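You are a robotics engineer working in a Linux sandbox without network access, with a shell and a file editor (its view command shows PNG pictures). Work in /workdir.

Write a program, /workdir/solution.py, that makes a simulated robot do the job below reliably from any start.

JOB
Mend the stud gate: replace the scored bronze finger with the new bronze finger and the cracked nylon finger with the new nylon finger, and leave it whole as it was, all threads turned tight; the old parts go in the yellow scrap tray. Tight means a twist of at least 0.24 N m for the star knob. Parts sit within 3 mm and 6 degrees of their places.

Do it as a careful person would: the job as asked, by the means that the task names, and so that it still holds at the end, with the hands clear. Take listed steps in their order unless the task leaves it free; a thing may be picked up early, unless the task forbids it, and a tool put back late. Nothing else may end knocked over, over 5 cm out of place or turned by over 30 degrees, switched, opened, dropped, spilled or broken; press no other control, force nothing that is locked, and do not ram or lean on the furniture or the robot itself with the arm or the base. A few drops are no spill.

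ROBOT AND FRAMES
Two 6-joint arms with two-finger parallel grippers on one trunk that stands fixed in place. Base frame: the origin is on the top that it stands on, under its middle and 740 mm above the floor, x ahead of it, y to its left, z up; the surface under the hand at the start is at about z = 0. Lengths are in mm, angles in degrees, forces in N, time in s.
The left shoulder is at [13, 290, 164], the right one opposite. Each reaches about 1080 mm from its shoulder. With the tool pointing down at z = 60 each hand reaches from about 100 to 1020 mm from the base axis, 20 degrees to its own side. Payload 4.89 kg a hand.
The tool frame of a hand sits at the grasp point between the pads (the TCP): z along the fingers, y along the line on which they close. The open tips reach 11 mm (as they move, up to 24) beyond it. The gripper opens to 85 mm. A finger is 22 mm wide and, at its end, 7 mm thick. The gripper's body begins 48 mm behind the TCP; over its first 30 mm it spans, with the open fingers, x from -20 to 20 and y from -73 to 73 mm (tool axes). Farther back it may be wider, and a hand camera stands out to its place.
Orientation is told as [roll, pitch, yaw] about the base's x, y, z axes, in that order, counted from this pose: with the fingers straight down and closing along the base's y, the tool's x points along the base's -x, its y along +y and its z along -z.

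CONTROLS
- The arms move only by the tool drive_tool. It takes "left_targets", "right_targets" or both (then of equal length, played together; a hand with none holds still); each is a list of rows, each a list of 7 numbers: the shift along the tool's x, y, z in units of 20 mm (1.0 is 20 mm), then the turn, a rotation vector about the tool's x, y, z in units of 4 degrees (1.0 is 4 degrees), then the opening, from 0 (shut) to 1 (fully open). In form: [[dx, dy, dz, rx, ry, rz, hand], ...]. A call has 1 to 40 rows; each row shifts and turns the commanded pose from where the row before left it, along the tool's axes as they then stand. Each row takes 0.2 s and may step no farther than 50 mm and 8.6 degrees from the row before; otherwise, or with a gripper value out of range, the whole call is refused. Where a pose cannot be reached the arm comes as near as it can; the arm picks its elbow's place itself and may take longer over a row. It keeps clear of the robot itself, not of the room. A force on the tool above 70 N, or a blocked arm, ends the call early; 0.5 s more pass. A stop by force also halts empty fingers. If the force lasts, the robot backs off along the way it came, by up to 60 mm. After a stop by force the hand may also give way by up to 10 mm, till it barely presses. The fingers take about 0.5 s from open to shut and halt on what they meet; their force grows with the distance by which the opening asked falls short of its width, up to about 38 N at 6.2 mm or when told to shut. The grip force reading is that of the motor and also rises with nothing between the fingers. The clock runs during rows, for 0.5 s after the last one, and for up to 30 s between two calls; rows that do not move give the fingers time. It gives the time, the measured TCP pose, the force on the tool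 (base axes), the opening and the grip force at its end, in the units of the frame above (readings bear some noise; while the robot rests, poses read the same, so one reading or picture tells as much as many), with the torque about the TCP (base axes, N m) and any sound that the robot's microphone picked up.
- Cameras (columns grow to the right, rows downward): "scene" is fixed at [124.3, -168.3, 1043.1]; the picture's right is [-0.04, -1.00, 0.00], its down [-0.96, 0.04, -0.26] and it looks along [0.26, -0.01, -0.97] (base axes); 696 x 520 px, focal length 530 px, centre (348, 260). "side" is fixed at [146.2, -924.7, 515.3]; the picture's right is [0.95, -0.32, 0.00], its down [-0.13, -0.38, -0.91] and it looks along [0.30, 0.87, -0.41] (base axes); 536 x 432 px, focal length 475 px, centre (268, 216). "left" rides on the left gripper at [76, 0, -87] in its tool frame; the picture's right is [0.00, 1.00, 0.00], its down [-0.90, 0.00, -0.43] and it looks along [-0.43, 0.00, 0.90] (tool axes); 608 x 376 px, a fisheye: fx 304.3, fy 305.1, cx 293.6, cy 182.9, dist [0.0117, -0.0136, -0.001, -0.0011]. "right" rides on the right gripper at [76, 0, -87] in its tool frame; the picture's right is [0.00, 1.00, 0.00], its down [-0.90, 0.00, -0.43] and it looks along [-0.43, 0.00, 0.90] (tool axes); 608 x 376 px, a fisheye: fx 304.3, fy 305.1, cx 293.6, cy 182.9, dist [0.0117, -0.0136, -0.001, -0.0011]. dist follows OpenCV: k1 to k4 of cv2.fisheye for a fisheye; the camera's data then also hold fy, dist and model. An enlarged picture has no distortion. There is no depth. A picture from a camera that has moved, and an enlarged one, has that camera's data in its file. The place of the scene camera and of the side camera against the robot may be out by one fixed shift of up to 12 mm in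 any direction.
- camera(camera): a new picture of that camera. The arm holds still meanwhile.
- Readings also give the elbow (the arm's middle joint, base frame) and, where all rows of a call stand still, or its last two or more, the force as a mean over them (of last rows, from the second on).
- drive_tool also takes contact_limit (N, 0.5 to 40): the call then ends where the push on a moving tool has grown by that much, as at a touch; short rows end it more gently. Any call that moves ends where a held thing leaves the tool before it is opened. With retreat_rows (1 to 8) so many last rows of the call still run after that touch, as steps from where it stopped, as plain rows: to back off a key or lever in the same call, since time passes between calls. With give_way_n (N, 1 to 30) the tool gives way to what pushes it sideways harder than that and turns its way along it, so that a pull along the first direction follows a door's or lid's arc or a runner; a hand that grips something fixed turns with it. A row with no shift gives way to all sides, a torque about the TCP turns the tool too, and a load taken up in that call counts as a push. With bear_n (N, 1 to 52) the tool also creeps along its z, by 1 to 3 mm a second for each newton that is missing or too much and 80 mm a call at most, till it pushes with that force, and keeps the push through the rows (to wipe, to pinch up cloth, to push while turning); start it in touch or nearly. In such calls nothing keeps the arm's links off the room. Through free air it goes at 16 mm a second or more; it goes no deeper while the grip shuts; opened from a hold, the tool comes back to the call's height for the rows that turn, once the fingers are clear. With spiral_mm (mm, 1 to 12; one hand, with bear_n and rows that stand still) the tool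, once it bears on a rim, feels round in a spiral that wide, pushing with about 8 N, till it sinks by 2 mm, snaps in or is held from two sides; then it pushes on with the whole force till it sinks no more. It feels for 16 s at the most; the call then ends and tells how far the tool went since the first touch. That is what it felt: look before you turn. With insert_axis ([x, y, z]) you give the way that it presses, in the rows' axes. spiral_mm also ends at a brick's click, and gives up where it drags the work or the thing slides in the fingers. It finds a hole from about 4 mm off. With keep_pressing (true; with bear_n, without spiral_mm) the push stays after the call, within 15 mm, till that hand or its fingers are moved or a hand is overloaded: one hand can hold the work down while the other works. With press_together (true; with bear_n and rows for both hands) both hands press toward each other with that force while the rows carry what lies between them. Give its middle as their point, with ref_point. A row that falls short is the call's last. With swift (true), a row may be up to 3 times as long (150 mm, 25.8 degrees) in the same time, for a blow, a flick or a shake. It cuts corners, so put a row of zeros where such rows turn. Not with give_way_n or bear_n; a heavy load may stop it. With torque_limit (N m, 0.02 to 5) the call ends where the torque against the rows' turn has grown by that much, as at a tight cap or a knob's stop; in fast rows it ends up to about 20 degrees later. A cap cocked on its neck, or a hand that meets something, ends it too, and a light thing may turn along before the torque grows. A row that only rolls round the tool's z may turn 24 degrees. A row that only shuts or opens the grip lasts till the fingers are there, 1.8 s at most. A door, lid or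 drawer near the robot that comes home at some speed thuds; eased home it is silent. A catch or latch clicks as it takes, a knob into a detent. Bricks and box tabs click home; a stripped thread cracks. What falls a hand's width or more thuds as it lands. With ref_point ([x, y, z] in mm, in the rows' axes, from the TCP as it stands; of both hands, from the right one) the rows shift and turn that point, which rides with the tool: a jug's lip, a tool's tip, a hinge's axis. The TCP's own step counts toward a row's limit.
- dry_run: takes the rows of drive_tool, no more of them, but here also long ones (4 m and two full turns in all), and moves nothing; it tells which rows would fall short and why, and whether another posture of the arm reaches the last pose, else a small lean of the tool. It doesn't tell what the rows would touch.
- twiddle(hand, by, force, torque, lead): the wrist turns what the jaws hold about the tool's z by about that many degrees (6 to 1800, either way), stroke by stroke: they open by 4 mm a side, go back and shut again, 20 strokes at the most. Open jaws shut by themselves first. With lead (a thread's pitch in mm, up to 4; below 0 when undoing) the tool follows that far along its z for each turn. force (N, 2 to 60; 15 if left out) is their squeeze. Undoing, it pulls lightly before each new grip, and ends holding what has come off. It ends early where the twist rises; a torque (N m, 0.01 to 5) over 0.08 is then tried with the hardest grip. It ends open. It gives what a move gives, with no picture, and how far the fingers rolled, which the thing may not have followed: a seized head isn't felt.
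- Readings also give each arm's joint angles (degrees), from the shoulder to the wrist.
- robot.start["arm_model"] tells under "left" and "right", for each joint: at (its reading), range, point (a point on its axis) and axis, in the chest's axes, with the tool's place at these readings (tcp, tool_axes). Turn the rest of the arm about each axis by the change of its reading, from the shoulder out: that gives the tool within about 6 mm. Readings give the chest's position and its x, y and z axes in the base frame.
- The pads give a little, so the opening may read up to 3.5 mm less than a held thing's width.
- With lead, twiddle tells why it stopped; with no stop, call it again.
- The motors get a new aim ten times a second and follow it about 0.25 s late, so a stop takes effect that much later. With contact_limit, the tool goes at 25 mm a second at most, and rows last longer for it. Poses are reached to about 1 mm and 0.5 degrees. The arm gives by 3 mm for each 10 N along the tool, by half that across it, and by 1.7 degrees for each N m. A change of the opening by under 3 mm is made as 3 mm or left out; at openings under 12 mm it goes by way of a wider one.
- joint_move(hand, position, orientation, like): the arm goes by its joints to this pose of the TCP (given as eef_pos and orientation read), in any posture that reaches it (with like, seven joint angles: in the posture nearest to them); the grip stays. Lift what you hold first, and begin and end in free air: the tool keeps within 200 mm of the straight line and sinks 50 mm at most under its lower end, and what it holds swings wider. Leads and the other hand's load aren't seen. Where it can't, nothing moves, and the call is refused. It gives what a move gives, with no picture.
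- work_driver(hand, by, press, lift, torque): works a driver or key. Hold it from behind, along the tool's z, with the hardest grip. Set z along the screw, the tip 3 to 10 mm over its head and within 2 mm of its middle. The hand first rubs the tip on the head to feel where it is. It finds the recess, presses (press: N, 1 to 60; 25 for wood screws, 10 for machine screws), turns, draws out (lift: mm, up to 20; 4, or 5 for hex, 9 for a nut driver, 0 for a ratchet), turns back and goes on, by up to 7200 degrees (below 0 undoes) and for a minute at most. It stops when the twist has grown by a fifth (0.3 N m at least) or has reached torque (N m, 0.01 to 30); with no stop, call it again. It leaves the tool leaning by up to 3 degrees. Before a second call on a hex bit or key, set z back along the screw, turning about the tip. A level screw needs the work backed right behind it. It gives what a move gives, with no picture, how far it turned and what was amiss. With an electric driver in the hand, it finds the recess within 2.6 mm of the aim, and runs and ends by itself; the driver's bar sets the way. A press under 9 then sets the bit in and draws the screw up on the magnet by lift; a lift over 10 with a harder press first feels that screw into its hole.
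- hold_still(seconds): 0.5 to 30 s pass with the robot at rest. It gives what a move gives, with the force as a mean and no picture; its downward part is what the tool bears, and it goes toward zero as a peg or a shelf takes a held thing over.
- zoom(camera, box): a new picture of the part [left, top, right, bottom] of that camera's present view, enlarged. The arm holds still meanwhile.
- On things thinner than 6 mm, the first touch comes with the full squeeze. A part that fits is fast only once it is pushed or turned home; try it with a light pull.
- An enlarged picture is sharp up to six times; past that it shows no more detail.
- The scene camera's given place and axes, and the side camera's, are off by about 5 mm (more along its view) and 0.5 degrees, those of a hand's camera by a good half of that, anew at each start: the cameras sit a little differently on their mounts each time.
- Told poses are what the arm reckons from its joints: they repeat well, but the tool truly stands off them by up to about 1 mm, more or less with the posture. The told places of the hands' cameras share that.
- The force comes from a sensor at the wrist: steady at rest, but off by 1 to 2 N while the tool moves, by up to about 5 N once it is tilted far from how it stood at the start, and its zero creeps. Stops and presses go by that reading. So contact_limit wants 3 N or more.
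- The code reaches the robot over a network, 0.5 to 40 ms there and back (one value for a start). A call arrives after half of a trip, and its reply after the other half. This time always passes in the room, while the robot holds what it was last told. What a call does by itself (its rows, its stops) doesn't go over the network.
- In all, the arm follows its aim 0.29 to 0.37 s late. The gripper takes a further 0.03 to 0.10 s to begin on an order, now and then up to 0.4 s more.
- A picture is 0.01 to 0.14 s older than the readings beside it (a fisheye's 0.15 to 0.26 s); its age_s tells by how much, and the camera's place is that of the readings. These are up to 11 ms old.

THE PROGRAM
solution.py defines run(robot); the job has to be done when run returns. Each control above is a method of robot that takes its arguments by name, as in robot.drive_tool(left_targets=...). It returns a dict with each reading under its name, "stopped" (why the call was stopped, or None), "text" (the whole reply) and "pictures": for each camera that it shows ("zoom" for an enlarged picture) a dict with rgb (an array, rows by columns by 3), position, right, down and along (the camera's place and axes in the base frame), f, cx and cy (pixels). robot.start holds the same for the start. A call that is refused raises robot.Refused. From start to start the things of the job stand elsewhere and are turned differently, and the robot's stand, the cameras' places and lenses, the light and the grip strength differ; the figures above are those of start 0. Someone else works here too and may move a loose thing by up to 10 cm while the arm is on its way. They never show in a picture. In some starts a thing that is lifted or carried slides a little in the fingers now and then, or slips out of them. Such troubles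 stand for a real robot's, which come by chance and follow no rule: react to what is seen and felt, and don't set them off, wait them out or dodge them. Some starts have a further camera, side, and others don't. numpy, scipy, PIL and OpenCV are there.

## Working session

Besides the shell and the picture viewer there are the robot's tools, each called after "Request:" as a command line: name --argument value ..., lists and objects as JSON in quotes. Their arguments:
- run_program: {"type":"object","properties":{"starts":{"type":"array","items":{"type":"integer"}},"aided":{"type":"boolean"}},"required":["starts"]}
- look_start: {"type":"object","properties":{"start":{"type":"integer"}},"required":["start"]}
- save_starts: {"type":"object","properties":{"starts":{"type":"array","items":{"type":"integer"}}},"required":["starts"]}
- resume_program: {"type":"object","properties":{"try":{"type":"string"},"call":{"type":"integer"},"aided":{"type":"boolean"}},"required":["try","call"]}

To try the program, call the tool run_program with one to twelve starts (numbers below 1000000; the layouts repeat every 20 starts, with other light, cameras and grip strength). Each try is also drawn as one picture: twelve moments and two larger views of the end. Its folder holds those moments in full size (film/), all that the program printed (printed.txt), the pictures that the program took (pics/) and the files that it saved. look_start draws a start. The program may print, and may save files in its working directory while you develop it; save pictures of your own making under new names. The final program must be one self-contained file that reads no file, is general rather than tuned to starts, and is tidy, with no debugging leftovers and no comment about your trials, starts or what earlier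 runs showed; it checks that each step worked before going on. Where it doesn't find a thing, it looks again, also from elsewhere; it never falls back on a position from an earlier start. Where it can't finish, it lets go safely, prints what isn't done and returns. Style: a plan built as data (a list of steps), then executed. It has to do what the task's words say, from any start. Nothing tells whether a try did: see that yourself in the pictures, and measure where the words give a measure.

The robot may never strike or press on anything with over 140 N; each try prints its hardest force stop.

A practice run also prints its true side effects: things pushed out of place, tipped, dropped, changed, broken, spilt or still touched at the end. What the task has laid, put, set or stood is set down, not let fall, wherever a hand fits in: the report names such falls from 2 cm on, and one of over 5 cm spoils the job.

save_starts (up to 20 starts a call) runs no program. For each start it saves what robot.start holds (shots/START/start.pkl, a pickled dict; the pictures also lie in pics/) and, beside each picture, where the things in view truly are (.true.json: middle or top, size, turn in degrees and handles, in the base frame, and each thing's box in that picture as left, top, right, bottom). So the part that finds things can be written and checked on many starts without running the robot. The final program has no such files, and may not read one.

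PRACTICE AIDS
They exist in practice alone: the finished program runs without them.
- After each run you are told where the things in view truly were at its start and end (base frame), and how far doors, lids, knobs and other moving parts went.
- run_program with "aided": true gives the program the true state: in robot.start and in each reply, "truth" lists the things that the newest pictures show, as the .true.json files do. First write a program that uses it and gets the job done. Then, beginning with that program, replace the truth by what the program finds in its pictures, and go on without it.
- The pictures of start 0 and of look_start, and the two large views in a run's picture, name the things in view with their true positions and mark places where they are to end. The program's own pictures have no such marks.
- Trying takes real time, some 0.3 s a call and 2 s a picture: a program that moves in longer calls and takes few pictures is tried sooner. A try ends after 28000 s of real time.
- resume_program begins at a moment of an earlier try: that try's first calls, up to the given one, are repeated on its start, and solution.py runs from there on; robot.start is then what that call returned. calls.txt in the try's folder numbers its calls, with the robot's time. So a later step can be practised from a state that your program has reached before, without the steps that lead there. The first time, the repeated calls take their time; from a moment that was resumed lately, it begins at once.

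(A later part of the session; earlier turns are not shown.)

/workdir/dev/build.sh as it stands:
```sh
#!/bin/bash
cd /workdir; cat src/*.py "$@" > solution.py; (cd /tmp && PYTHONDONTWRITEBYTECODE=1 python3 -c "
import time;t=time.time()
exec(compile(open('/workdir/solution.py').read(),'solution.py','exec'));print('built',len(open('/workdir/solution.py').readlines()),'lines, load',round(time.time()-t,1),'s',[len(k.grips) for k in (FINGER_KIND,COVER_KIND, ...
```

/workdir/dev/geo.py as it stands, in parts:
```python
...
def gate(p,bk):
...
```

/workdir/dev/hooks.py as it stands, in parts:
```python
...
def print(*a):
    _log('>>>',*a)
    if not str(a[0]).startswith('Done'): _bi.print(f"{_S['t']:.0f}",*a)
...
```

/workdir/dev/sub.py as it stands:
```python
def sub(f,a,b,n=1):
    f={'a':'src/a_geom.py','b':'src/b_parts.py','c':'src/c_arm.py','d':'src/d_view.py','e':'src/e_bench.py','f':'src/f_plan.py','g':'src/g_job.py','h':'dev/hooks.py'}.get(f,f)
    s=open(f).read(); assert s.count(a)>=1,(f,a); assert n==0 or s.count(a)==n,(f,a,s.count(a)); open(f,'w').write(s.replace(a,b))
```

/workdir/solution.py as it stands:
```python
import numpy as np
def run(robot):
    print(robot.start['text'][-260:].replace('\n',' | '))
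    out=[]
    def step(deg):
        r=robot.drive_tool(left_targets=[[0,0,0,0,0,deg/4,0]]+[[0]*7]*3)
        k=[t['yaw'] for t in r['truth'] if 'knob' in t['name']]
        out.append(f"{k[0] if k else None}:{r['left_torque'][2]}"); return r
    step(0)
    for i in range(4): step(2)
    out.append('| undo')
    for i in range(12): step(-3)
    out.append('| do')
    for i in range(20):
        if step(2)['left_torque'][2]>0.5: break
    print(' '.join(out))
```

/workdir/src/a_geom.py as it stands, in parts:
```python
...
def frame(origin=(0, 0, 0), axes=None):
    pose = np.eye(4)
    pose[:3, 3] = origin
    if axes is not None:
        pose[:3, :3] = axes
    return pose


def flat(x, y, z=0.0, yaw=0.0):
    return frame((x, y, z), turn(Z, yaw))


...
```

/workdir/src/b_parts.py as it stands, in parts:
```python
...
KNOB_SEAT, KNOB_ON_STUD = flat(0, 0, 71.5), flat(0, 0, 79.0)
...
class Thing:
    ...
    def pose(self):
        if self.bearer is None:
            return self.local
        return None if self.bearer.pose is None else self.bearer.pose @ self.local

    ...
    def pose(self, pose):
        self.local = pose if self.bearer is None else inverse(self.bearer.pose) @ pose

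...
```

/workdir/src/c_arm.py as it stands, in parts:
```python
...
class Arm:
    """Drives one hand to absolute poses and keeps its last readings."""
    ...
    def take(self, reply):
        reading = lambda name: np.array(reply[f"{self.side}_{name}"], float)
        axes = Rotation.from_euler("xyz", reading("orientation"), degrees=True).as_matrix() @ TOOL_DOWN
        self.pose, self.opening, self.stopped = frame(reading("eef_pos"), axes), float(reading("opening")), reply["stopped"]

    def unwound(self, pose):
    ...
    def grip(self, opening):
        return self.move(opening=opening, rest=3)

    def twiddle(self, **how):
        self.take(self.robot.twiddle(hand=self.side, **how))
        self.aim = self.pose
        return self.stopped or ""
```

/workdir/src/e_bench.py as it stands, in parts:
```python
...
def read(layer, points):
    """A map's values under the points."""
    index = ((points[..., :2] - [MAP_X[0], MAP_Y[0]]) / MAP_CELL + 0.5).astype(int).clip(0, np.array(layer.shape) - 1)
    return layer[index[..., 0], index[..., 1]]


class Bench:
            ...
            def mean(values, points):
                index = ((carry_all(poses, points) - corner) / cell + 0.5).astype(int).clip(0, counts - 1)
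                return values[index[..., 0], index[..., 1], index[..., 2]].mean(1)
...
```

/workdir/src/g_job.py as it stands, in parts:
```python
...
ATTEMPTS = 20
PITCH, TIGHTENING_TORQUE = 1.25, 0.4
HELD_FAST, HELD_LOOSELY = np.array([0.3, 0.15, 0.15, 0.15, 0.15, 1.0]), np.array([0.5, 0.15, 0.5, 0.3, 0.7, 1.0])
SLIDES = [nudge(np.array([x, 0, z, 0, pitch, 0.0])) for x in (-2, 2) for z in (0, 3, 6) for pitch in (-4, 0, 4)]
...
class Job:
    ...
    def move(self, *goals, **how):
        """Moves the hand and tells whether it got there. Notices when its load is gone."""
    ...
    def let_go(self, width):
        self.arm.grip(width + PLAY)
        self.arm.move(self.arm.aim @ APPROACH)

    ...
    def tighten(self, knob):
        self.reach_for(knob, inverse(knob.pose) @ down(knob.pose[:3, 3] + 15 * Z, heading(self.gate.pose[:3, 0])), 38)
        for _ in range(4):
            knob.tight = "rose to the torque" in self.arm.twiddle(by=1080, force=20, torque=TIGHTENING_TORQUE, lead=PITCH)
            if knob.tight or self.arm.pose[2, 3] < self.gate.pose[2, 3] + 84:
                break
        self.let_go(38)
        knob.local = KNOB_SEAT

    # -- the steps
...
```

Request:
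resume_program --try "041_start118" --call 228 --aided true

```text
start 118: the program ran to its end; ended at 817 s after 37 calls; force stops 0; side effects: gate knob is still touched; picture: runs/042_start118/film.png
truly, at the start (base frame, mm): new bronze finger middle [344.0, 113.0, 10.0], turned -57.0 degrees; new nylon finger middle [177.0, -4.0, 10.0], turned 22.0 degrees; gate cover middle [330.0, -80.0, 48.0], turned -90.0 degrees; star knob middle [330.0, -80.0, 72.0], turned -90.0 degrees; scored bronze finger middle [320.0, -54.0, 40.0], turned -90.0 degrees; cracked nylon finger middle [320.0, -106.0, 40.0], turned -90.0 degrees; gate scrap top [345.0, -285.0, 4.0], turned -90.0 degrees; stud gate leaflet middle [592.0, -126.0, 133.0], turned -104.0 degrees; orange valve middle [385.0, -485.0, 24.0], turned -89.0 degrees; red valve middle [385.0, -543.0, 24.0], turned -87.0 degrees; yellow valve middle [385.0, -601.0, 24.0], turned -85.0 degrees; tape measure middle [470.0, 343.0, 33.0], turned -85.0 degrees; yellow scrap tray middle [345.0, -285.0, 15.0], turned -90.0 degrees; valve island leaflet middle [584.0, -830.0, 133.0], turned -90.0 degrees; white valve middle [263.0, -485.0, 24.0], turned -95.0 degrees; green valve middle [263.0, -543.0, 24.0], turned -93.0 degrees
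truly, at the end (base frame, mm): new bronze finger middle [320.0, -54.0, 40.0], turned -90.0 degrees; new nylon finger middle [320.0, -106.0, 40.0], turned -90.0 degrees; gate cover middle [330.0, -80.0, 48.0], turned -90.0 degrees; star knob middle [330.0, -80.0, 72.0], turned -33.0 degrees; scored bronze finger middle [344.0, -256.0, 14.0], turned -90.0 degrees; cracked nylon finger middle [345.0, -315.0, 14.0], turned -90.0 degrees; gate scrap top [345.0, -285.0, 4.0], turned -90.0 degrees; yellow scrap tray middle [345.0, -285.0, 15.0], turned -90.0 degrees; stud gate leaflet middle [592.0, -126.0, 133.0], turned -104.0 degrees; torch middle [130.0, 183.0, 22.0], turned -100.0 degrees; orange valve middle [385.0, -485.0, 24.0], turned -89.0 degrees; white valve middle [263.0, -485.0, 24.0], turned -95.0 degrees; tape measure middle [470.0, 343.0, 33.0], turned -85.0 degrees
1.4, 0.0, 38.0, 39.2, 90.1, -0.5] | right_elbow: [70.0, -413.0, 588.9] | chest position: [-0.0, 0.0, 164.0] | chest axes: [[1.0, 0.0, 0.0], [0.0, 1.0, 0.0], [0.0, 0.0, 1.0]] | fingers rolled: 86.0 | strokes: 3 | stopped: the twist at the wrist rose to the torque asked for
-26.0:-0.09 -26.0:0.23 -28.0:0.26 -29.0:0.26 -31.0:0.39 | undo -30.0:-0.22 -27.0:-0.26 -24.0:-0.13 -21.0:-0.15 -18.0:-0.14 -15.0:0.01 -12.0:0.05 -9.0:-0.01 -6.0:-0.03 -3.0:-0.01 0.0:-0.03 3.0:-0.02 | do 2.0:0.04 -1.0:0.04 -3.0:0.04 -5.0:0.02 -7.0:0.04 -9.0:0.05 -11.0:0.06 -12.0:-0.04 -14.0:-0.08 -16.0:-0.02 -18.0:0.22 -20.0:-0.01 -22.0:0.06 -23.0:0.23 -25.0:0.3 -27.0:0.45 -29.0:0.3 -30.0:0.38 -32.0:0.46 -33.0:0.4
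```

```bash
cd /workdir && cat > dev/probe_knob.py <<'E'
import numpy as np
def run(robot):
    z=[robot.hold_still(seconds=0.5)['left_torque'][2] for _ in range(6)]
    print('open',z)
    def step(deg):
        r=robot.drive_tool(left_targets=[[0,0,0,0,0,deg/4,0]]+[[0]*7]*2)
        k=[t['yaw'] for t in r['truth'] if 'knob' in t['name']]
        rs=[r]+[robot.hold_still(seconds=0.5) for _ in range(7)]
        ts=[x['left_torque'][2] for x in rs]
        snd=[l for x in rs for l in x['text'].splitlines() if 'sound' in l.lower() or 'crack' in l.lower()]
        print(k[0] if k else None,r['left_orientation'][2],'op',r['left_opening'],' '.join('%.2f'%t for t in ts),'mean %.2f'%np.mean(ts),snd or '')
    robot.drive_tool(left_targets=[[0]*7]*4)
    for i in range(13): step(3 if i<7 else 5)
E
cp dev/probe_knob.py solution.py
```

```text
(no output)
```

Request:
resume_program --try "041_start118" --call 228 --aided true

```text
start 118: the program ran to its end; ended at 879 s after 111 calls; force stops 0; side effects: gate knob is still touched; picture: runs/043_start118/film.png
truly, at the start (base frame, mm): new bronze finger middle [344.0, 113.0, 10.0], turned -57.0 degrees; new nylon finger middle [177.0, -4.0, 10.0], turned 22.0 degrees; gate cover middle [330.0, -80.0, 48.0], turned -90.0 degrees; star knob middle [330.0, -80.0, 72.0], turned -90.0 degrees; scored bronze finger middle [320.0, -54.0, 40.0], turned -90.0 degrees; cracked nylon finger middle [320.0, -106.0, 40.0], turned -90.0 degrees; gate scrap top [345.0, -285.0, 4.0], turned -90.0 degrees; stud gate leaflet middle [592.0, -126.0, 133.0], turned -104.0 degrees; orange valve middle [385.0, -485.0, 24.0], turned -89.0 degrees; red valve middle [385.0, -543.0, 24.0], turned -87.0 degrees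; yellow valve middle [385.0, -601.0, 24.0], turned -85.0 degrees; tape measure middle [470.0, 343.0, 33.0], turned -85.0 degrees; yellow scrap tray middle [345.0, -285.0, 15.0], turned -90.0 degrees; valve island leaflet middle [584.0, -830.0, 133.0], turned -90.0 degrees; white valve middle [263.0, -485.0, 24.0], turned -95.0 degrees; green valve middle [263.0, -543.0, 24.0], turned -93.0 degrees
truly, at the end (base frame, mm): new bronze finger middle [320.0, -54.0, 40.0], turned -90.0 degrees; new nylon finger middle [320.0, -106.0, 40.0], turned -90.0 degrees; gate cover middle [330.0, -80.0, 48.0], turned -90.0 degrees; star knob middle [330.0, -80.0, 72.0], turned -48.0 degrees; scored bronze finger middle [344.0, -256.0, 14.0], turned -90.0 degrees; cracked nylon finger middle [345.0, -315.0, 14.0], turned -90.0 degrees; gate scrap top [345.0, -285.0, 4.0], turned -90.0 degrees; yellow scrap tray middle [345.0, -285.0, 15.0], turned -90.0 degrees; stud gate leaflet middle [592.0, -126.0, 133.0], turned -104.0 degrees; torch middle [130.0, 183.0, 22.0], turned -100.0 degrees; orange valve middle [385.0, -485.0, 24.0], turned -89.0 degrees; white valve middle [263.0, -485.0, 24.0], turned -95.0 degrees; tape measure middle [470.0, 343.0, 33.0], turned -85.0 degrees
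open [0.01, 0.01, 0.01, 0.01, 0.01, 0.01]
-27.0 -134.8 op 34.0 0.37 0.08 0.10 0.20 0.07 0.03 0.05 -0.04 mean 0.11 
-29.0 -137.7 op 34.0 0.41 0.27 0.07 0.16 0.06 0.09 0.17 0.12 mean 0.17 
-31.0 -140.5 op 34.3 0.42 0.21 0.23 0.12 0.22 0.11 0.13 0.22 mean 0.21 
-34.0 -143.6 op 34.3 0.40 0.32 0.14 0.29 0.16 0.35 0.15 0.32 mean 0.27 
-36.0 -146.4 op 34.3 0.65 0.45 0.17 0.35 0.38 0.19 0.18 0.19 mean 0.32 
-39.0 -149.4 op 34.3 0.49 0.25 0.30 0.17 0.09 0.19 0.17 0.25 mean 0.24 
-41.0 -152.3 op 34.3 0.79 0.55 0.59 0.54 0.25 0.22 0.21 0.18 mean 0.42 
-45.0 -156.9 op 34.6 0.84 0.44 0.41 0.52 0.42 0.53 0.47 0.53 mean 0.52 
-47.0 -162.2 op 35.3 0.51 0.31 0.22 0.24 0.21 0.40 0.36 0.18 mean 0.30 
-48.0 -167.3 op 35.6 0.59 0.26 0.16 0.12 0.17 0.28 0.16 0.10 mean 0.23 
-48.0 -172.7 op 35.6 0.20 0.12 0.23 0.05 0.14 0.04 0.09 0.07 mean 0.12 
-48.0 -177.6 op 35.6 0.21 0.04 0.21 0.08 0.07 0.05 0.00 -0.04 mean 0.08 
-48.0 177.1 op 35.6 0.35 0.18 0.13 0.06 -0.12 -0.11 -0.24 -0.23 mean 0.00
```

```bash
cd /workdir && python3 - <<'E'
exec(open('dev/sub.py').read())
sub('c','''        self.pose, self.opening, self.stopped = frame(reading("eef_pos"), axes), float(reading("opening")), reply["stopped"]
''','''        self.pose, self.opening = frame(reading("eef_pos"), axes), float(reading("opening"))
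        self.twist, self.stopped = float(reading("torque")[2]), reply["stopped"]
''')
sub('g','''PITCH, TIGHTENING_TORQUE = 1.25, 0.4
''','''PITCH, SEATING_TWIST, SURE_TWIST, AIMED_TWIST = 1.25, 0.3, 0.34, 0.45
''')
sub('g','''            knob.tight = "rose to the torque" in self.arm.twiddle(by=1080, force=20, torque=TIGHTENING_TORQUE, lead=PITCH)
            if knob.tight or self.arm.pose[2, 3] < self.gate.pose[2, 3] + 84:
                break
        self.let_go(38)
        knob.local = KNOB_SEAT
''','''            seated = "rose to the torque" in self.arm.twiddle(by=1080, force=20, torque=SEATING_TWIST, lead=PITCH)
            if seated or self.arm.pose[2, 3] < self.gate.pose[2, 3] + 84:
                break
        twist = self.pull_tight()
        print(f"The {knob.name} holds a twist of {twist:.2f} N m.")
        knob.tight = twist > SURE_TWIST
        self.let_go(38)
        knob.local = KNOB_SEAT

    def pull_tight(self):
        """Turns the knob on in small steps with the hardest grip. Returns the twist, as a mean since single readings scatter."""
        zero, twists = self.arm.twist, []
        self.arm.grip(0)
        for _ in range(12):
            self.arm.move(self.arm.aim @ flat(0, 0, 0, 2))
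            twists.append(self.arm.twist - zero)
            if len(twists) >= 3 and np.mean(twists[-3:]) > AIMED_TWIST:
                break
        return max(np.convolve(twists, np.ones(3) / 3, "valid"))
''')
E
dev/build.sh; awk 'length>130{print FILENAME": "FNR": "length}' solution.py; cp solution.py dev/solution_v3.py
cat solution.py > /tmp/base.py; cat >> solution.py <<'E'


def run(robot):
    class J: pass
    j=J(); j.arm=Arm(robot,'left'); j.arm.asked_opening=j.arm.opening
    log=[]
    orig=j.arm.take
    def take(r):
        orig(r); log.append(f"{[t['yaw'] for t in r['truth'] if 'knob' in t['name']]}:{j.arm.twist}/{j.arm.opening}")
    j.arm.take=take
    print(j.arm.twiddle(by=1080, force=20, torque=SEATING_TWIST, lead=PITCH))
    print(Job.pull_tight(j)); Job.let_go(j,38); print(' '.join(log))
E
```

```text
built 1477 lines, load 2.1 s [2336, 882, 2056] 170
```

Request:
resume_program --try "041_start118" --call 227 --aided true

```text
start 118: the program ran to its end; ended at 775 s after 13 calls; force stops 0; side effects: none; picture: runs/044_start118/film.png
truly, at the start (base frame, mm): new bronze finger middle [344.0, 113.0, 10.0], turned -57.0 degrees; new nylon finger middle [177.0, -4.0, 10.0], turned 22.0 degrees; gate cover middle [330.0, -80.0, 48.0], turned -90.0 degrees; star knob middle [330.0, -80.0, 72.0], turned -90.0 degrees; scored bronze finger middle [320.0, -54.0, 40.0], turned -90.0 degrees; cracked nylon finger middle [320.0, -106.0, 40.0], turned -90.0 degrees; gate scrap top [345.0, -285.0, 4.0], turned -90.0 degrees; stud gate leaflet middle [592.0, -126.0, 133.0], turned -104.0 degrees; orange valve middle [385.0, -485.0, 24.0], turned -89.0 degrees; red valve middle [385.0, -543.0, 24.0], turned -87.0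 degrees; yellow valve middle [385.0, -601.0, 24.0], turned -85.0 degrees; tape measure middle [470.0, 343.0, 33.0], turned -85.0 degrees; yellow scrap tray middle [345.0, -285.0, 15.0], turned -90.0 degrees; valve island leaflet middle [584.0, -830.0, 133.0], turned -90.0 degrees; white valve middle [263.0, -485.0, 24.0], turned -95.0 degrees; green valve middle [263.0, -543.0, 24.0], turned -93.0 degrees
truly, at the end (base frame, mm): new bronze finger middle [320.0, -54.0, 40.0], turned -90.0 degrees; new nylon finger middle [320.0, -106.0, 40.0], turned -90.0 degrees; gate cover middle [330.0, -80.0, 48.0], turned -90.0 degrees; star knob middle [330.0, -80.0, 72.0], turned -32.0 degrees; scored bronze finger middle [344.0, -256.0, 14.0], turned -90.0 degrees; cracked nylon finger middle [345.0, -315.0, 14.0], turned -90.0 degrees; gate scrap top [345.0, -285.0, 4.0], turned -90.0 degrees; yellow scrap tray middle [345.0, -285.0, 15.0], turned -90.0 degrees; stud gate leaflet middle [592.0, -126.0, 133.0], turned -104.0 degrees; torch middle [130.0, 183.0, 22.0], turned -100.0 degrees; orange valve middle [385.0, -485.0, 24.0], turned -89.0 degrees; white valve middle [263.0, -485.0, 24.0], turned -95.0 degrees
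the twist at the wrist rose to the torque asked for
0.46333333333333326
[-18.0]:0.02/52.8 [-18.0]:-0.02/34.3 [-20.0]:0.22/34.3 [-21.0]:0.32/34.3 [-23.0]:0.33/34.3 [-24.0]:0.37/34.3 [-26.0]:0.34/34.0 [-27.0]:0.39/34.0 [-29.0]:0.37/34.0 [-30.0]:0.46/34.0 [-32.0]:0.62/34.0 [-32.0]:0.01/51.5 [-32.0]:-0.01/51.5
```

```bash
cd /workdir && cat > solution.py <<'E'
import numpy as np
def run(robot):
    out=[]
    def step(deg):
        r=robot.drive_tool(left_targets=[[0,0,0,0,0,deg/4,0]])
        k=[t['yaw'] for t in r['truth'] if 'knob' in t['name']]
        out.append(f"{k[0]:.0f}:{r['left_torque'][2]}"); return r
    robot.drive_tool(left_targets=[[0]*7]*4)
    for i in range(6): step(-2)
    for rep in range(2):
        out.append('\ndo')
        for i in range(20): step(2)
        out.append('\nundo')
        for i in range(20): step(-2)
    print(' '.join(out))
E
```

```text
(no output)
```

Request:
resume_program --try "036_start102" --call 64 --aided true

```text
start 102: the program ran to its end; ended at 218 s after 87 calls; force stops 0; side effects: gate knob is still touched; picture: runs/045_start102/film.png
truly, at the start (base frame, mm): new bronze finger middle [340.0, 182.0, 10.0], turned 126.0 degrees; new nylon finger middle [333.0, 44.0, 10.0], turned 81.0 degrees; gate cover middle [280.0, -130.0, 48.0], turned -90.0 degrees; star knob middle [280.0, -130.0, 72.0], turned -90.0 degrees; scored bronze finger middle [271.0, -104.0, 40.0], turned -90.0 degrees; cracked nylon finger middle [271.0, -156.0, 40.0], turned -90.0 degrees; gate scrap top [295.0, -335.0, 4.0], turned -90.0 degrees; stud gate leaflet middle [584.0, -64.0, 133.0], turned -86.0 degrees; orange valve middle [335.0, -535.0, 24.0], turned -89.0 degrees; red valve middle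 [335.0, -593.0, 24.0], turned -87.0 degrees; yellow scrap tray middle [295.0, -335.0, 15.0], turned -90.0 degrees; yellow valve middle [335.0, -651.0, 24.0], turned -85.0 degrees; white valve middle [213.0, -535.0, 24.0], turned -95.0 degrees; green valve middle [213.0, -593.0, 24.0], turned -93.0 degrees; tape measure middle [420.0, 293.0, 33.0], turned -85.0 degrees; blue valve middle [213.0, -651.0, 24.0], turned -91.0 degrees
truly, at the end (base frame, mm): new bronze finger middle [340.0, 182.0, 10.0], turned 126.0 degrees; new nylon finger middle [333.0, 44.0, 10.0], turned 81.0 degrees; gate cover middle [280.0, -130.0, 48.0], turned -90.0 degrees; star knob middle [280.0, -130.0, 72.0], turned -80.0 degrees; scored bronze finger middle [271.0, -104.0, 40.0], turned -90.0 degrees; cracked nylon finger middle [271.0, -156.0, 40.0], turned -90.0 degrees; gate scrap top [295.0, -335.0, 4.0], turned -90.0 degrees; yellow scrap tray middle [295.0, -335.0, 15.0], turned -90.0 degrees; stud gate leaflet middle [584.0, -64.0, 133.0], turned -86.0 degrees; torch middle [80.0, 133.0, 22.0], turned -100.0 degrees; orange valve middle [335.0, -535.0, 24.0], turned -89.0 degrees; white valve middle [213.0, -535.0, 24.0], turned -95.0 degrees; tape measure middle [420.0, 293.0, 33.0], turned -85.0 degrees
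-88:-0.08 -86:-0.04 -84:-0.04 -82:-0.03 -80:-0.04 -78:-0.04 
do -80:0.03 -82:0.01 -84:0.01 -86:0.03 -88:0.06 -90:0.09 -92:0.07 -93:0.21 -95:0.19 -97:0.24 -99:0.33 -101:0.38 -103:0.4 -104:0.45 -106:0.43 -108:0.46 -109:0.62 -111:0.67 -112:0.72 -114:0.82 
undo -114:-0.26 -114:-0.38 -113:-0.53 -112:-0.63 -110:-0.49 -108:-0.48 -107:-0.51 -105:-0.42 -103:-0.42 -101:-0.32 -98:-0.19 -96:-0.21 -94:-0.19 -92:-0.13 -90:-0.11 -88:-0.02 -86:-0.06 -84:-0.04 -82:-0.05 -80:-0.06 
do -82:0.02 -84:0.03 -86:0.03 -88:0.03 -89:0.03 -91:0.04 -93:0.12 -95:0.2 -96:0.25 -98:0.28 -100:0.23 -101:0.32 -103:0.41 -105:0.53 -106:0.5 -108:0.6 -110:0.6 -111:0.67 -113:0.72 -114:0.77 
undo -114:0.03 -114:-0.45 -113:-0.57 -112:-0.53 -110:-0.52 -109:-0.39 -107:-0.34 -105:-0.38 -103:-0.43 -101:-0.31 -98:-0.24 -96:-0.24 -94:-0.15 -92:-0.2 -90:-0.14 -88:-0.07 -86:-0.05 -84:-0.06 -82:-0.05 -80:-0.04
```

```bash
cd /workdir && python3 - <<'E'
exec(open('dev/sub.py').read())
sub('g','1.25, 0.3, 0.34, 0.45','1.25, 0.3, 0.36, 0.5')
E
dev/build.sh; cp solution.py dev/solution_v3.py; diff dev/solution_v2.py solution.py
```

```text
built 1477 lines, load 2.1 s [2336, 882, 2056] 170
442c442,443
<         self.pose, self.opening, self.stopped = frame(reading("eef_pos"), axes), float(reading("opening")), reply["stopped"]
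---
>         self.pose, self.opening = frame(reading("eef_pos"), axes), float(reading("opening"))
>         self.twist, self.stopped = float(reading("torque")[2]), reply["stopped"]
1036c1037
< PITCH, TIGHTENING_TORQUE = 1.25, 0.4
---
> PITCH, SEATING_TWIST, SURE_TWIST, AIMED_TWIST = 1.25, 0.3, 0.36, 0.5
1336,1337c1337,1338
<             knob.tight = "rose to the torque" in self.arm.twiddle(by=1080, force=20, torque=TIGHTENING_TORQUE, lead=PITCH)
<             if knob.tight or self.arm.pose[2, 3] < self.gate.pose[2, 3] + 84:
---
>             seated = "rose to the torque" in self.arm.twiddle(by=1080, force=20, torque=SEATING_TWIST, lead=PITCH)
>             if seated or self.arm.pose[2, 3] < self.gate.pose[2, 3] + 84:
1338a1340,1342
>         twist = self.pull_tight()
>         print(f"The {knob.name} holds a twist of {twist:.2f} N m.")
>         knob.tight = twist > SURE_TWIST
1340a1345,1355
> 
>     def pull_tight(self):
>         """Turns the knob on in small steps with the hardest grip. Returns the twist, as a mean since single readings scatter."""
>         zero, twists = self.arm.twist, []
>         self.arm.grip(0)
>         for _ in range(12):
>             self.arm.move(self.arm.aim @ flat(0, 0, 0, 2))
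>             twists.append(self.arm.twist - zero)
>             if len(twists) >= 3 and np.mean(twists[-3:]) > AIMED_TWIST:
>                 break
>         return max(np.convolve(twists, np.ones(3) / 3, "valid"))
```

Request:
run_program --starts '[120,121,122,123,124,125,126,127,128,129]' --aided false

```text
start 120: the program ran to its end; ended at 757 s after 233 calls; force stops 0; side effects: none; picture: runs/046_start120/film.png
truly, at the start (base frame, mm): new bronze finger middle [286.0, 42.0, 10.0], turned -103.0 degrees; new nylon finger middle [421.0, 129.0, 10.0], turned 147.0 degrees; gate cover middle [330.0, -80.0, 48.0], turned -90.0 degrees; star knob middle [330.0, -80.0, 72.0], turned -90.0 degrees; scored bronze finger middle [321.0, -54.0, 40.0], turned -90.0 degrees; cracked nylon finger middle [321.0, -106.0, 40.0], turned -90.0 degrees; gate scrap top [345.0, -285.0, 4.0], turned -90.0 degrees; stud gate leaflet middle [639.0, -188.0, 133.0], turned -82.0 degrees; orange valve middle [385.0, -485.0, 24.0], turned -89.0 degrees; red valve middle [385.0, -543.0, 24.0], turned -87.0 degrees; yellow scrap tray middle [345.0, -285.0, 15.0], turned -90.0 degrees; yellow valve middle [385.0, -601.0, 24.0], turned -85.0 degrees; tape measure middle [469.0, 343.0, 33.0], turned -85.0 degrees; white valve middle [263.0, -485.0, 24.0], turned -95.0 degrees; green valve middle [263.0, -543.0, 24.0], turned -93.0 degrees; blue valve middle [263.0, -601.0, 24.0], turned -91.0 degrees
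truly, at the end (base frame, mm): new bronze finger middle [320.0, -54.0, 40.0], turned -90.0 degrees; new nylon finger middle [321.0, -106.0, 40.0], turned -90.0 degrees; gate cover middle [330.0, -80.0, 48.0], turned -90.0 degrees; star knob middle [330.0, -80.0, 72.0], turned -106.0 degrees; scored bronze finger middle [346.0, -255.0, 14.0], turned -90.0 degrees; cracked nylon finger middle [345.0, -315.0, 14.0], turned -90.0 degrees; gate scrap top [345.0, -285.0, 4.0], turned -90.0 degrees; tape measure middle [469.0, 343.0, 33.0], turned -85.0 degrees
Done: find the gate, the tray and the new fingers
Done: unscrew the star knob and set it aside
Done: lift off the cover and set it aside
Done: put the scored bronze finger in the scrap tray
Done: fit the new bronze finger
Done: put the cracked nylon finger in the scrap tray
Done: fit the new nylon finger
Done: see that the new bronze finger is still in its slot
Done: put the cover back
The star knob holds a twist of 0.53 N m.
Done: screw the star knob on tight
Done: see that the tray is in its place
Done: see that the scored bronze finger is still in the tray
Done: see that the cracked nylon finger is still in the tray
Done: take the hand clear

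start 121: the program ran to its end; ended at 751 s after 233 calls; force stops 0; side effects: none; picture: runs/046_start121/film.png
truly, at the start (base frame, mm): new bronze finger middle [281.0, 23.0, 10.0], turned 177.0 degrees; new nylon finger middle [229.0, -86.0, 10.0], turned 96.0 degrees; gate cover middle [330.0, -180.0, 48.0], turned -90.0 degrees; star knob middle [330.0, -180.0, 72.0], turned -90.0 degrees; scored bronze finger middle [321.0, -154.0, 40.0], turned -90.0 degrees; cracked nylon finger middle [321.0, -206.0, 40.0], turned -90.0 degrees; gate scrap top [345.0, -385.0, 4.0], turned -90.0 degrees; orange valve middle [385.0, -585.0, 24.0], turned -89.0 degrees; white valve middle [263.0, -585.0, 24.0], turned -95.0 degrees; red valve middle [385.0, -643.0, 24.0], turned -87.0 degrees; green valve middle [263.0, -643.0, 24.0], turned -93.0 degrees; yellow scrap tray middle [345.0, -385.0, 15.0], turned -90.0 degrees; yellow valve middle [385.0, -701.0, 24.0], turned -85.0 degrees; blue valve middle [263.0, -701.0, 24.0], turned -91.0 degrees; stud gate leaflet middle [588.0, -296.0, 133.0], turned -82.0 degrees; tape measure middle [470.0, 243.0, 33.0], turned -85.0 degrees
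truly, at the end (base frame, mm): new bronze finger middle [320.0, -154.0, 40.0], turned -90.0 degrees; new nylon finger middle [320.0, -206.0, 40.0], turned -90.0 degrees; gate cover middle [330.0, -180.0, 48.0], turned -90.0 degrees; star knob middle [330.0, -180.0, 72.0], turned -105.0 degrees; scored bronze finger middle [344.0, -356.0, 14.0], turned -90.0 degrees; cracked nylon finger middle [345.0, -415.0, 14.0], turned -90.0 degrees; gate scrap top [345.0, -385.0, 4.0], turned -90.0 degrees; tape measure middle [470.0, 243.0, 33.0], turned -85.0 degrees
Done: find the gate, the tray and the new fingers
Done: unscrew the star knob and set it aside
Done: lift off the cover and set it aside
Done: put the scored bronze finger in the scrap tray
Done: fit the new bronze finger
Done: put the cracked nylon finger in the scrap tray
Done: fit the new nylon finger
Done: see that the new bronze finger is still in its slot
Done: put the cover back
The star knob holds a twist of 0.53 N m.
Done: screw the star knob on tight
Done: see that the tray is in its place
Done: see that the scored bronze finger is still in the tray
Done: see that the cracked nylon finger is still in the tray
Done: take the hand clear

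start 122: the program ran to its end; ended at 814 s after 255 calls; force stops 0; side effects: none; picture: runs/046_start122/film.png
truly, at the start (base frame, mm): new bronze finger middle [340.0, 182.0, 10.0], turned 126.0 degrees; new nylon finger middle [333.0, 43.0, 10.0], turned 81.0 degrees; gate cover middle [280.0, -130.0, 48.0], turned -90.0 degrees; star knob middle [280.0, -130.0, 72.0], turned -90.0 degrees; scored bronze finger middle [270.0, -104.0, 40.0], turned -90.0 degrees; cracked nylon finger middle [270.0, -156.0, 40.0], turned -90.0 degrees; gate scrap top [295.0, -335.0, 4.0], turned -90.0 degrees; stud gate leaflet middle [584.0, -64.0, 133.0], turned -86.0 degrees; orange valve middle [335.0, -535.0, 24.0], turned -89.0 degrees; red valve middle [335.0, -593.0, 24.0], turned -87.0 degrees; yellow scrap tray middle [295.0, -335.0, 15.0], turned -90.0 degrees; tape measure middle [420.0, 293.0, 33.0], turned -85.0 degrees; yellow valve middle [335.0, -651.0, 24.0], turned -85.0 degrees; white valve middle [213.0, -535.0, 24.0], turned -95.0 degrees
truly, at the end (base frame, mm): new bronze finger middle [271.0, -104.0, 40.0], turned -90.0 degrees; new nylon finger middle [271.0, -156.0, 40.0], turned -90.0 degrees; gate cover middle [280.0, -130.0, 48.0], turned -90.0 degrees; star knob middle [280.0, -130.0, 72.0], turned -111.0 degrees; scored bronze finger middle [295.0, -305.0, 14.0], turned -90.0 degrees; cracked nylon finger middle [296.0, -366.0, 14.0], turned -90.0 degrees; gate scrap top [295.0, -335.0, 4.0], turned -90.0 degrees; tape measure middle [420.0, 293.0, 33.0], turned -85.0 degrees
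Done: find the gate, the tray and the new fingers
Done: unscrew the star knob and set it aside
Done: lift off the cover and set it aside
Done: put the scored bronze finger in the scrap tray
Done: fit the new bronze finger
Done: put the cracked nylon finger in the scrap tray
Done: fit the new nylon finger
Done: see that the new bronze finger is still in its slot
Done: put the cover back
Trying again: the star knob did not go into its place.
The star knob holds a twist of 0.65 N m.
Done: screw the star knob on tight
Done: see that the tray is in its place
Done: see that the scored bronze finger is still in the tray
Done: see that the cracked nylon finger is still in the tray
Done: take the hand clear

start 123: the program ran to its end; ended at 741 s after 234 calls; force stops 0; side effects: none; picture: runs/046_start123/film.png
truly, at the start (base frame, mm): new bronze finger middle [400.0, 55.0, 10.0], turned 57.0 degrees; new nylon finger middle [238.0, 96.0, 10.0], turned -44.0 degrees; gate cover middle [330.0, -80.0, 48.0], turned -90.0 degrees; star knob middle [330.0, -80.0, 72.0], turned -90.0 degrees; scored bronze finger middle [320.0, -54.0, 40.0], turned -90.0 degrees; cracked nylon finger middle [320.0, -106.0, 40.0], turned -90.0 degrees; gate scrap top [345.0, -285.0, 4.0], turned -90.0 degrees; stud gate leaflet middle [628.0, -13.0, 133.0], turned -87.0 degrees; orange valve middle [385.0, -485.0, 24.0], turned -89.0 degrees; red valve middle [385.0, -543.0, 24.0], turned -87.0 degrees; yellow valve middle [385.0, -601.0, 24.0], turned -85.0 degrees; yellow scrap tray middle [345.0, -285.0, 15.0], turned -90.0 degrees; tape measure middle [470.0, 343.0, 33.0], turned -85.0 degrees; white valve middle [263.0, -485.0, 24.0], turned -95.0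 degrees; green valve middle [263.0, -543.0, 24.0], turned -93.0 degrees; valve island leaflet middle [584.0, -830.0, 133.0], turned -90.0 degrees
truly, at the end (base frame, mm): new bronze finger middle [320.0, -54.0, 40.0], turned -90.0 degrees; new nylon finger middle [320.0, -106.0, 40.0], turned -90.0 degrees; gate cover middle [330.0, -80.0, 48.0], turned -90.0 degrees; star knob middle [330.0, -80.0, 72.0], turned -108.0 degrees; scored bronze finger middle [344.0, -255.0, 14.0], turned -90.0 degrees; cracked nylon finger middle [345.0, -315.0, 14.0], turned -90.0 degrees; gate scrap top [345.0, -285.0, 4.0], turned -90.0 degrees; tape measure middle [470.0, 343.0, 33.0], turned -85.0 degrees
Done: find the gate, the tray and the new fingers
Done: unscrew the star knob and set it aside
Done: lift off the cover and set it aside
Done: put the scored bronze finger in the scrap tray
Done: fit the new bronze finger
Done: put the cracked nylon finger in the scrap tray
Done: fit the new nylon finger
Done: see that the new bronze finger is still in its slot
Done: put the cover back
The star knob holds a twist of 0.56 N m.
Done: screw the star knob on tight
Done: see that the tray is in its place
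Done: see that the scored bronze finger is still in the tray
Done: see that the cracked nylon finger is still in the tray
Done: take the hand clear

start 124: the program ran to its end; ended at 872 s after 276 calls; force stops 0; side effects: none; picture: runs/046_start124/film.png
truly, at the start (base frame, mm): new bronze finger middle [418.0, 157.0, 10.0], turned 81.0 degrees; new nylon finger middle [382.0, -11.0, 10.0], turned 110.0 degrees; gate cover middle [330.0, -130.0, 48.0], turned -90.0 degrees; star knob middle [330.0, -130.0, 72.0], turned -90.0 degrees; scored bronze finger middle [321.0, -104.0, 40.0], turned -90.0 degrees; cracked nylon finger middle [321.0, -156.0, 40.0], turned -90.0 degrees; gate scrap top [345.0, -335.0, 4.0], turned -90.0 degrees; yellow scrap tray middle [345.0, -335.0, 15.0], turned -90.0 degrees; orange valve middle [385.0, -535.0, 24.0], turned -89.0 degrees; stud gate leaflet middle [646.0, -220.0, 133.0], turned -97.0 degrees; red valve middle [385.0, -593.0, 24.0], turned -87.0 degrees; white valve middle [263.0, -535.0, 24.0], turned -95.0 degrees; yellow valve middle [385.0, -651.0, 24.0], turned -85.0 degrees; green valve middle [263.0, -593.0, 24.0], turned -93.0 degrees; tape measure middle [470.0, 293.0, 33.0], turned -85.0 degrees; blue valve middle [263.0, -651.0, 24.0], turned -91.0 degrees
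truly, at the end (base frame, mm): new bronze finger middle [320.0, -104.0, 40.0], turned -90.0 degrees; new nylon finger middle [321.0, -156.0, 40.0], turned -90.0 degrees; gate cover middle [330.0, -130.0, 48.0], turned -90.0 degrees; star knob middle [330.0, -130.0, 72.0], turned -106.0 degrees; scored bronze finger middle [345.0, -305.0, 14.0], turned -90.0 degrees; cracked nylon finger middle [345.0, -365.0, 14.0], turned -90.0 degrees; gate scrap top [345.0, -335.0, 4.0], turned -90.0 degrees; tape measure middle [470.0, 293.0, 33.0], turned -85.0 degrees
Done: find the gate, the tray and the new fingers
Done: unscrew the star knob and set it aside
Done: lift off the cover and set it aside
Done: put the scored bronze finger in the scrap tray
Trying again: the new bronze finger did not go into its place.
Done: fit the new bronze finger
Done: put the cracked nylon finger in the scrap tray
Done: fit the new nylon finger
Done: see that the new bronze finger is still in its slot
Trying again: the gate cover is not where the hand went for it.
Done: put the cover back
The star knob holds a twist of 0.61 N m.
Done: screw the star knob on tight
Done: see that the tray is in its place
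Done: see that the scored bronze finger is still in the tray
Done: see that the cracked nylon finger is still in the tray
Done: take the hand clear

start 125: the program ran to its end; ended at 757 s after 231 calls; force stops 0; side effects: none; picture: runs/046_start125/film.png
truly, at the start (base frame, mm): new bronze finger middle [351.0, 26.0, 10.0], turned 90.0 degrees; new nylon finger middle [400.0, 177.0, 10.0], turned 123.0 degrees; gate cover middle [330.0, -80.0, 48.0], turned -90.0 degrees; star knob middle [330.0, -80.0, 72.0], turned -90.0 degrees; scored bronze finger middle [320.0, -54.0, 40.0], turned -90.0 degrees; cracked nylon finger middle [320.0, -106.0, 40.0], turned -90.0 degrees; gate scrap top [345.0, -285.0, 4.0], turned -90.0 degrees; stud gate leaflet middle [580.0, 31.0, 133.0], turned -87.0 degrees; tape measure middle [470.0, 343.0, 33.0], turned -85.0 degrees; yellow scrap tray middle [345.0, -285.0, 15.0], turned -90.0 degrees; orange valve middle [385.0, -485.0, 24.0], turned -89.0 degrees
truly, at the end (base frame, mm): new bronze finger middle [320.0, -54.0, 40.0], turned -90.0 degrees; new nylon finger middle [321.0, -106.0, 40.0], turned -90.0 degrees; gate cover middle [330.0, -80.0, 48.0], turned -90.0 degrees; star knob middle [330.0, -80.0, 72.0], turned -104.0 degrees; scored bronze finger middle [345.0, -255.0, 14.0], turned -90.0 degrees; cracked nylon finger middle [345.0, -315.0, 14.0], turned -90.0 degrees; gate scrap top [345.0, -285.0, 4.0], turned -90.0 degrees; tape measure middle [470.0, 343.0, 33.0], turned -85.0 degrees; stud gate leaflet middle [580.0, 31.0, 133.0], turned -87.0 degrees
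Done: find the gate, the tray and the new fingers
Done: unscrew the star knob and set it aside
Done: lift off the cover and set it aside
Done: put the scored bronze finger in the scrap tray
Done: fit the new bronze finger
Done: put the cracked nylon finger in the scrap tray
Done: fit the new nylon finger
Done: see that the new bronze finger is still in its slot
Done: put the cover back
The star knob holds a twist of 0.54 N m.
Done: screw the star knob on tight
Done: see that the tray is in its place
Done: see that the scored bronze finger is still in the tray
Done: see that the cracked nylon finger is still in the tray
Done: take the hand clear

start 126: the program ran to its end; ended at 822 s after 269 calls; force stops 0; side effects: none; picture: runs/046_start126/film.png
truly, at the start (base frame, mm): new bronze finger middle [202.0, -20.0, 10.0], turned -129.0 degrees; new nylon finger middle [395.0, 44.0, 10.0], turned -144.0 degrees; gate cover middle [330.0, -80.0, 48.0], turned -90.0 degrees; star knob middle [330.0, -80.0, 72.0], turned -90.0 degrees; scored bronze finger middle [321.0, -54.0, 40.0], turned -90.0 degrees; cracked nylon finger middle [321.0, -106.0, 40.0], turned -90.0 degrees; gate scrap top [345.0, -285.0, 4.0], turned -90.0 degrees; stud gate leaflet middle [621.0, -65.0, 133.0], turned -86.0 degrees; orange valve middle [385.0, -485.0, 24.0], turned -89.0 degrees; red valve middle [385.0, -543.0, 24.0], turned -87.0 degrees; tape measure middle [469.0, 343.0, 33.0], turned -85.0 degrees; yellow valve middle [385.0, -601.0, 24.0], turned -85.0 degrees; white valve middle [263.0, -485.0, 24.0], turned -95.0 degrees; green valve middle [263.0, -543.0, 24.0], turned -93.0 degrees; yellow scrap tray middle [345.0, -285.0, 15.0],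 turned -90.0 degrees; blue valve middle [263.0, -601.0, 24.0], turned -91.0 degrees
truly, at the end (base frame, mm): new bronze finger middle [320.0, -54.0, 40.0], turned -90.0 degrees; new nylon finger middle [321.0, -106.0, 40.0], turned -90.0 degrees; gate cover middle [330.0, -80.0, 48.0], turned -90.0 degrees; star knob middle [330.0, -80.0, 72.0], turned -107.0 degrees; scored bronze finger middle [344.0, -255.0, 14.0], turned -90.0 degrees; cracked nylon finger middle [345.0, -315.0, 14.0], turned -90.0 degrees; gate scrap top [345.0, -285.0, 4.0], turned -90.0 degrees; tape measure middle [469.0, 343.0, 33.0], turned -85.0 degrees
Done: find the gate, the tray and the new fingers
Done: unscrew the star knob and set it aside
Done: lift off the cover and set it aside
Done: put the scored bronze finger in the scrap tray
Trying again: the new bronze finger is not where the hand went for it.
Trying again: the new bronze finger slipped out of the hand.
Done: fit the new bronze finger
Done: put the cracked nylon finger in the scrap tray
Done: fit the new nylon finger
Done: see that the new bronze finger is still in its slot
Done: put the cover back
The star knob holds a twist of 0.50 N m.
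Done: screw the star knob on tight
Done: see that the tray is in its place
Done: see that the scored bronze finger is still in the tray
Done: see that the cracked nylon finger is still in the tray
Done: take the hand clear

start 127: the program ran to its end; ended at 810 s after 250 calls; force stops 0; side effects: none; picture: runs/046_start127/film.png
truly, at the start (base frame, mm): new bronze finger middle [218.0, 61.0, 10.0], turned 98.0 degrees; new nylon finger middle [388.0, 58.0, 10.0], turned 105.0 degrees; gate cover middle [330.0, -80.0, 48.0], turned -90.0 degrees; star knob middle [330.0, -80.0, 72.0], turned -90.0 degrees; scored bronze finger middle [321.0, -54.0, 40.0], turned -90.0 degrees; cracked nylon finger middle [321.0, -106.0, 40.0], turned -90.0 degrees; gate scrap top [345.0, -285.0, 4.0], turned -90.0 degrees; stud gate leaflet middle [616.0, -22.0, 133.0], turned -98.0 degrees; orange valve middle [385.0, -485.0, 24.0], turned -89.0 degrees; red valve middle [385.0, -543.0, 24.0], turned -87.0 degrees; yellow valve middle [385.0, -601.0, 24.0], turned -85.0 degrees; tape measure middle [469.0, 343.0, 33.0], turned -85.0 degrees; yellow scrap tray middle [345.0, -285.0, 15.0], turned -90.0 degrees; white valve middle [263.0, -485.0, 24.0], turned -95.0 degrees; green valve middle [263.0, -543.0, 24.0], turned -93.0 degrees; blue valve middle [263.0, -601.0, 24.0], turned -91.0 degrees
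truly, at the end (base frame, mm): new bronze finger middle [320.0, -54.0, 40.0], turned -90.0 degrees; new nylon finger middle [321.0, -106.0, 40.0], turned -90.0 degrees; gate cover middle [330.0, -80.0, 48.0], turned -90.0 degrees; star knob middle [330.0, -80.0, 72.0], turned -106.0 degrees; scored bronze finger middle [345.0, -255.0, 14.0], turned -90.0 degrees; cracked nylon finger middle [345.0, -315.0, 14.0], turned -90.0 degrees; gate scrap top [345.0, -285.0, 4.0], turned -90.0 degrees; tape measure middle [469.0, 343.0, 33.0], turned -85.0 degrees
Done: find the gate, the tray and the new fingers
Done: unscrew the star knob and set it aside
Done: lift off the cover and set it aside
Done: put the scored bronze finger in the scrap tray
Trying again: the new bronze finger did not go into its place.
Done: fit the new bronze finger
Done: put the cracked nylon finger in the scrap tray
Done: fit the new nylon finger
Done: see that the new bronze finger is still in its slot
Done: put the cover back
The star knob holds a twist of 0.56 N m.
Done: screw the star knob on tight
Done: see that the tray is in its place
Done: see that the scored bronze finger is still in the tray
Done: see that the cracked nylon finger is still in the tray
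Done: take the hand clear

start 128: the program ran to its end; ended at 770 s after 231 calls; force stops 0; side effects: none; picture: runs/046_start128/film.png
truly, at the start (base frame, mm): new bronze finger middle [423.0, 113.0, 10.0], turned 117.0 degrees; new nylon finger middle [291.0, 78.0, 10.0], turned 167.0 degrees; gate cover middle [330.0, -130.0, 48.0], turned -90.0 degrees; star knob middle [330.0, -130.0, 72.0], turned -90.0 degrees; scored bronze finger middle [320.0, -104.0, 40.0], turned -90.0 degrees; cracked nylon finger middle [320.0, -156.0, 40.0], turned -90.0 degrees; gate scrap top [345.0, -335.0, 4.0], turned -90.0 degrees; stud gate leaflet middle [631.0, -172.0, 133.0], turned -87.0 degrees; orange valve middle [385.0, -535.0, 24.0], turned -89.0 degrees; tape measure middle [470.0, 293.0, 33.0], turned -85.0 degrees; red valve middle [385.0, -593.0, 24.0], turned -87.0 degrees; yellow scrap tray middle [345.0, -335.0, 15.0], turned -90.0 degrees; yellow valve middle [385.0, -651.0, 24.0], turned -85.0 degrees
truly, at the end (base frame, mm): new bronze finger middle [320.0, -104.0, 40.0], turned -90.0 degrees; new nylon finger middle [321.0, -156.0, 40.0], turned -90.0 degrees; gate cover middle [330.0, -130.0, 48.0], turned -90.0 degrees; star knob middle [330.0, -130.0, 72.0], turned -106.0 degrees; scored bronze finger middle [345.0, -305.0, 14.0], turned -90.0 degrees; cracked nylon finger middle [346.0, -365.0, 14.0], turned -90.0 degrees; gate scrap top [345.0, -335.0, 4.0], turned -90.0 degrees; tape measure middle [470.0, 293.0, 33.0], turned -85.0 degrees
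Done: find the gate, the tray and the new fingers
Done: unscrew the star knob and set it aside
Done: lift off the cover and set it aside
Done: put the scored bronze finger in the scrap tray
Done: fit the new bronze finger
Done: put the cracked nylon finger in the scrap tray
Done: fit the new nylon finger
Done: see that the new bronze finger is still in its slot
Done: put the cover back
The star knob holds a twist of 0.54 N m.
Done: screw the star knob on tight
Done: see that the tray is in its place
Done: see that the scored bronze finger is still in the tray
Done: see that the cracked nylon finger is still in the tray
Done: take the hand clear

start 129: the program ran to its end; ended at 814 s after 253 calls; force stops 0; side effects: none; picture: runs/046_start129/film.png
truly, at the start (base frame, mm): new bronze finger middle [267.0, 200.0, 10.0], turned 128.0 degrees; new nylon finger middle [349.0, 58.0, 10.0], turned -133.0 degrees; gate cover middle [330.0, -80.0, 48.0], turned -90.0 degrees; star knob middle [330.0, -80.0, 72.0], turned -90.0 degrees; scored bronze finger middle [320.0, -54.0, 40.0], turned -90.0 degrees; cracked nylon finger middle [320.0, -106.0, 40.0], turned -90.0 degrees; gate scrap top [345.0, -285.0, 4.0], turned -90.0 degrees; tape measure middle [470.0, 343.0, 33.0], turned -85.0 degrees; stud gate leaflet middle [599.0, -129.0, 133.0], turned -99.0 degrees; yellow scrap tray middle [345.0, -285.0, 15.0], turned -90.0 degrees; orange valve middle [385.0, -485.0, 24.0], turned -89.0 degrees
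truly, at the end (base frame, mm): new bronze finger middle [321.0, -54.0, 40.0], turned -90.0 degrees; new nylon finger middle [320.0, -106.0, 40.0], turned -90.0 degrees; gate cover middle [330.0, -80.0, 48.0], turned -90.0 degrees; star knob middle [330.0, -80.0, 72.0], turned -106.0 degrees; scored bronze finger middle [345.0, -255.0, 14.0], turned -90.0 degrees; cracked nylon finger middle [345.0, -315.0, 14.0], turned -90.0 degrees; gate scrap top [345.0, -285.0, 4.0], turned -90.0 degrees; tape measure middle [470.0, 343.0, 33.0], turned -85.0 degrees
Done: find the gate, the tray and the new fingers
Done: unscrew the star knob and set it aside
Trying again: the gate cover slipped out of the hand.
Done: lift off the cover and set it aside
Done: put the scored bronze finger in the scrap tray
Done: fit the new bronze finger
Done: put the cracked nylon finger in the scrap tray
Done: fit the new nylon finger
Done: see that the new bronze finger is still in its slot
Done: put the cover back
The star knob holds a twist of 0.52 N m.
Done: screw the star knob on tight
Done: see that the tray is in its place
Done: see that the scored bronze finger is still in the tray
Done: see that the cracked nylon finger is still in the tray
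Done: take the hand clear
```

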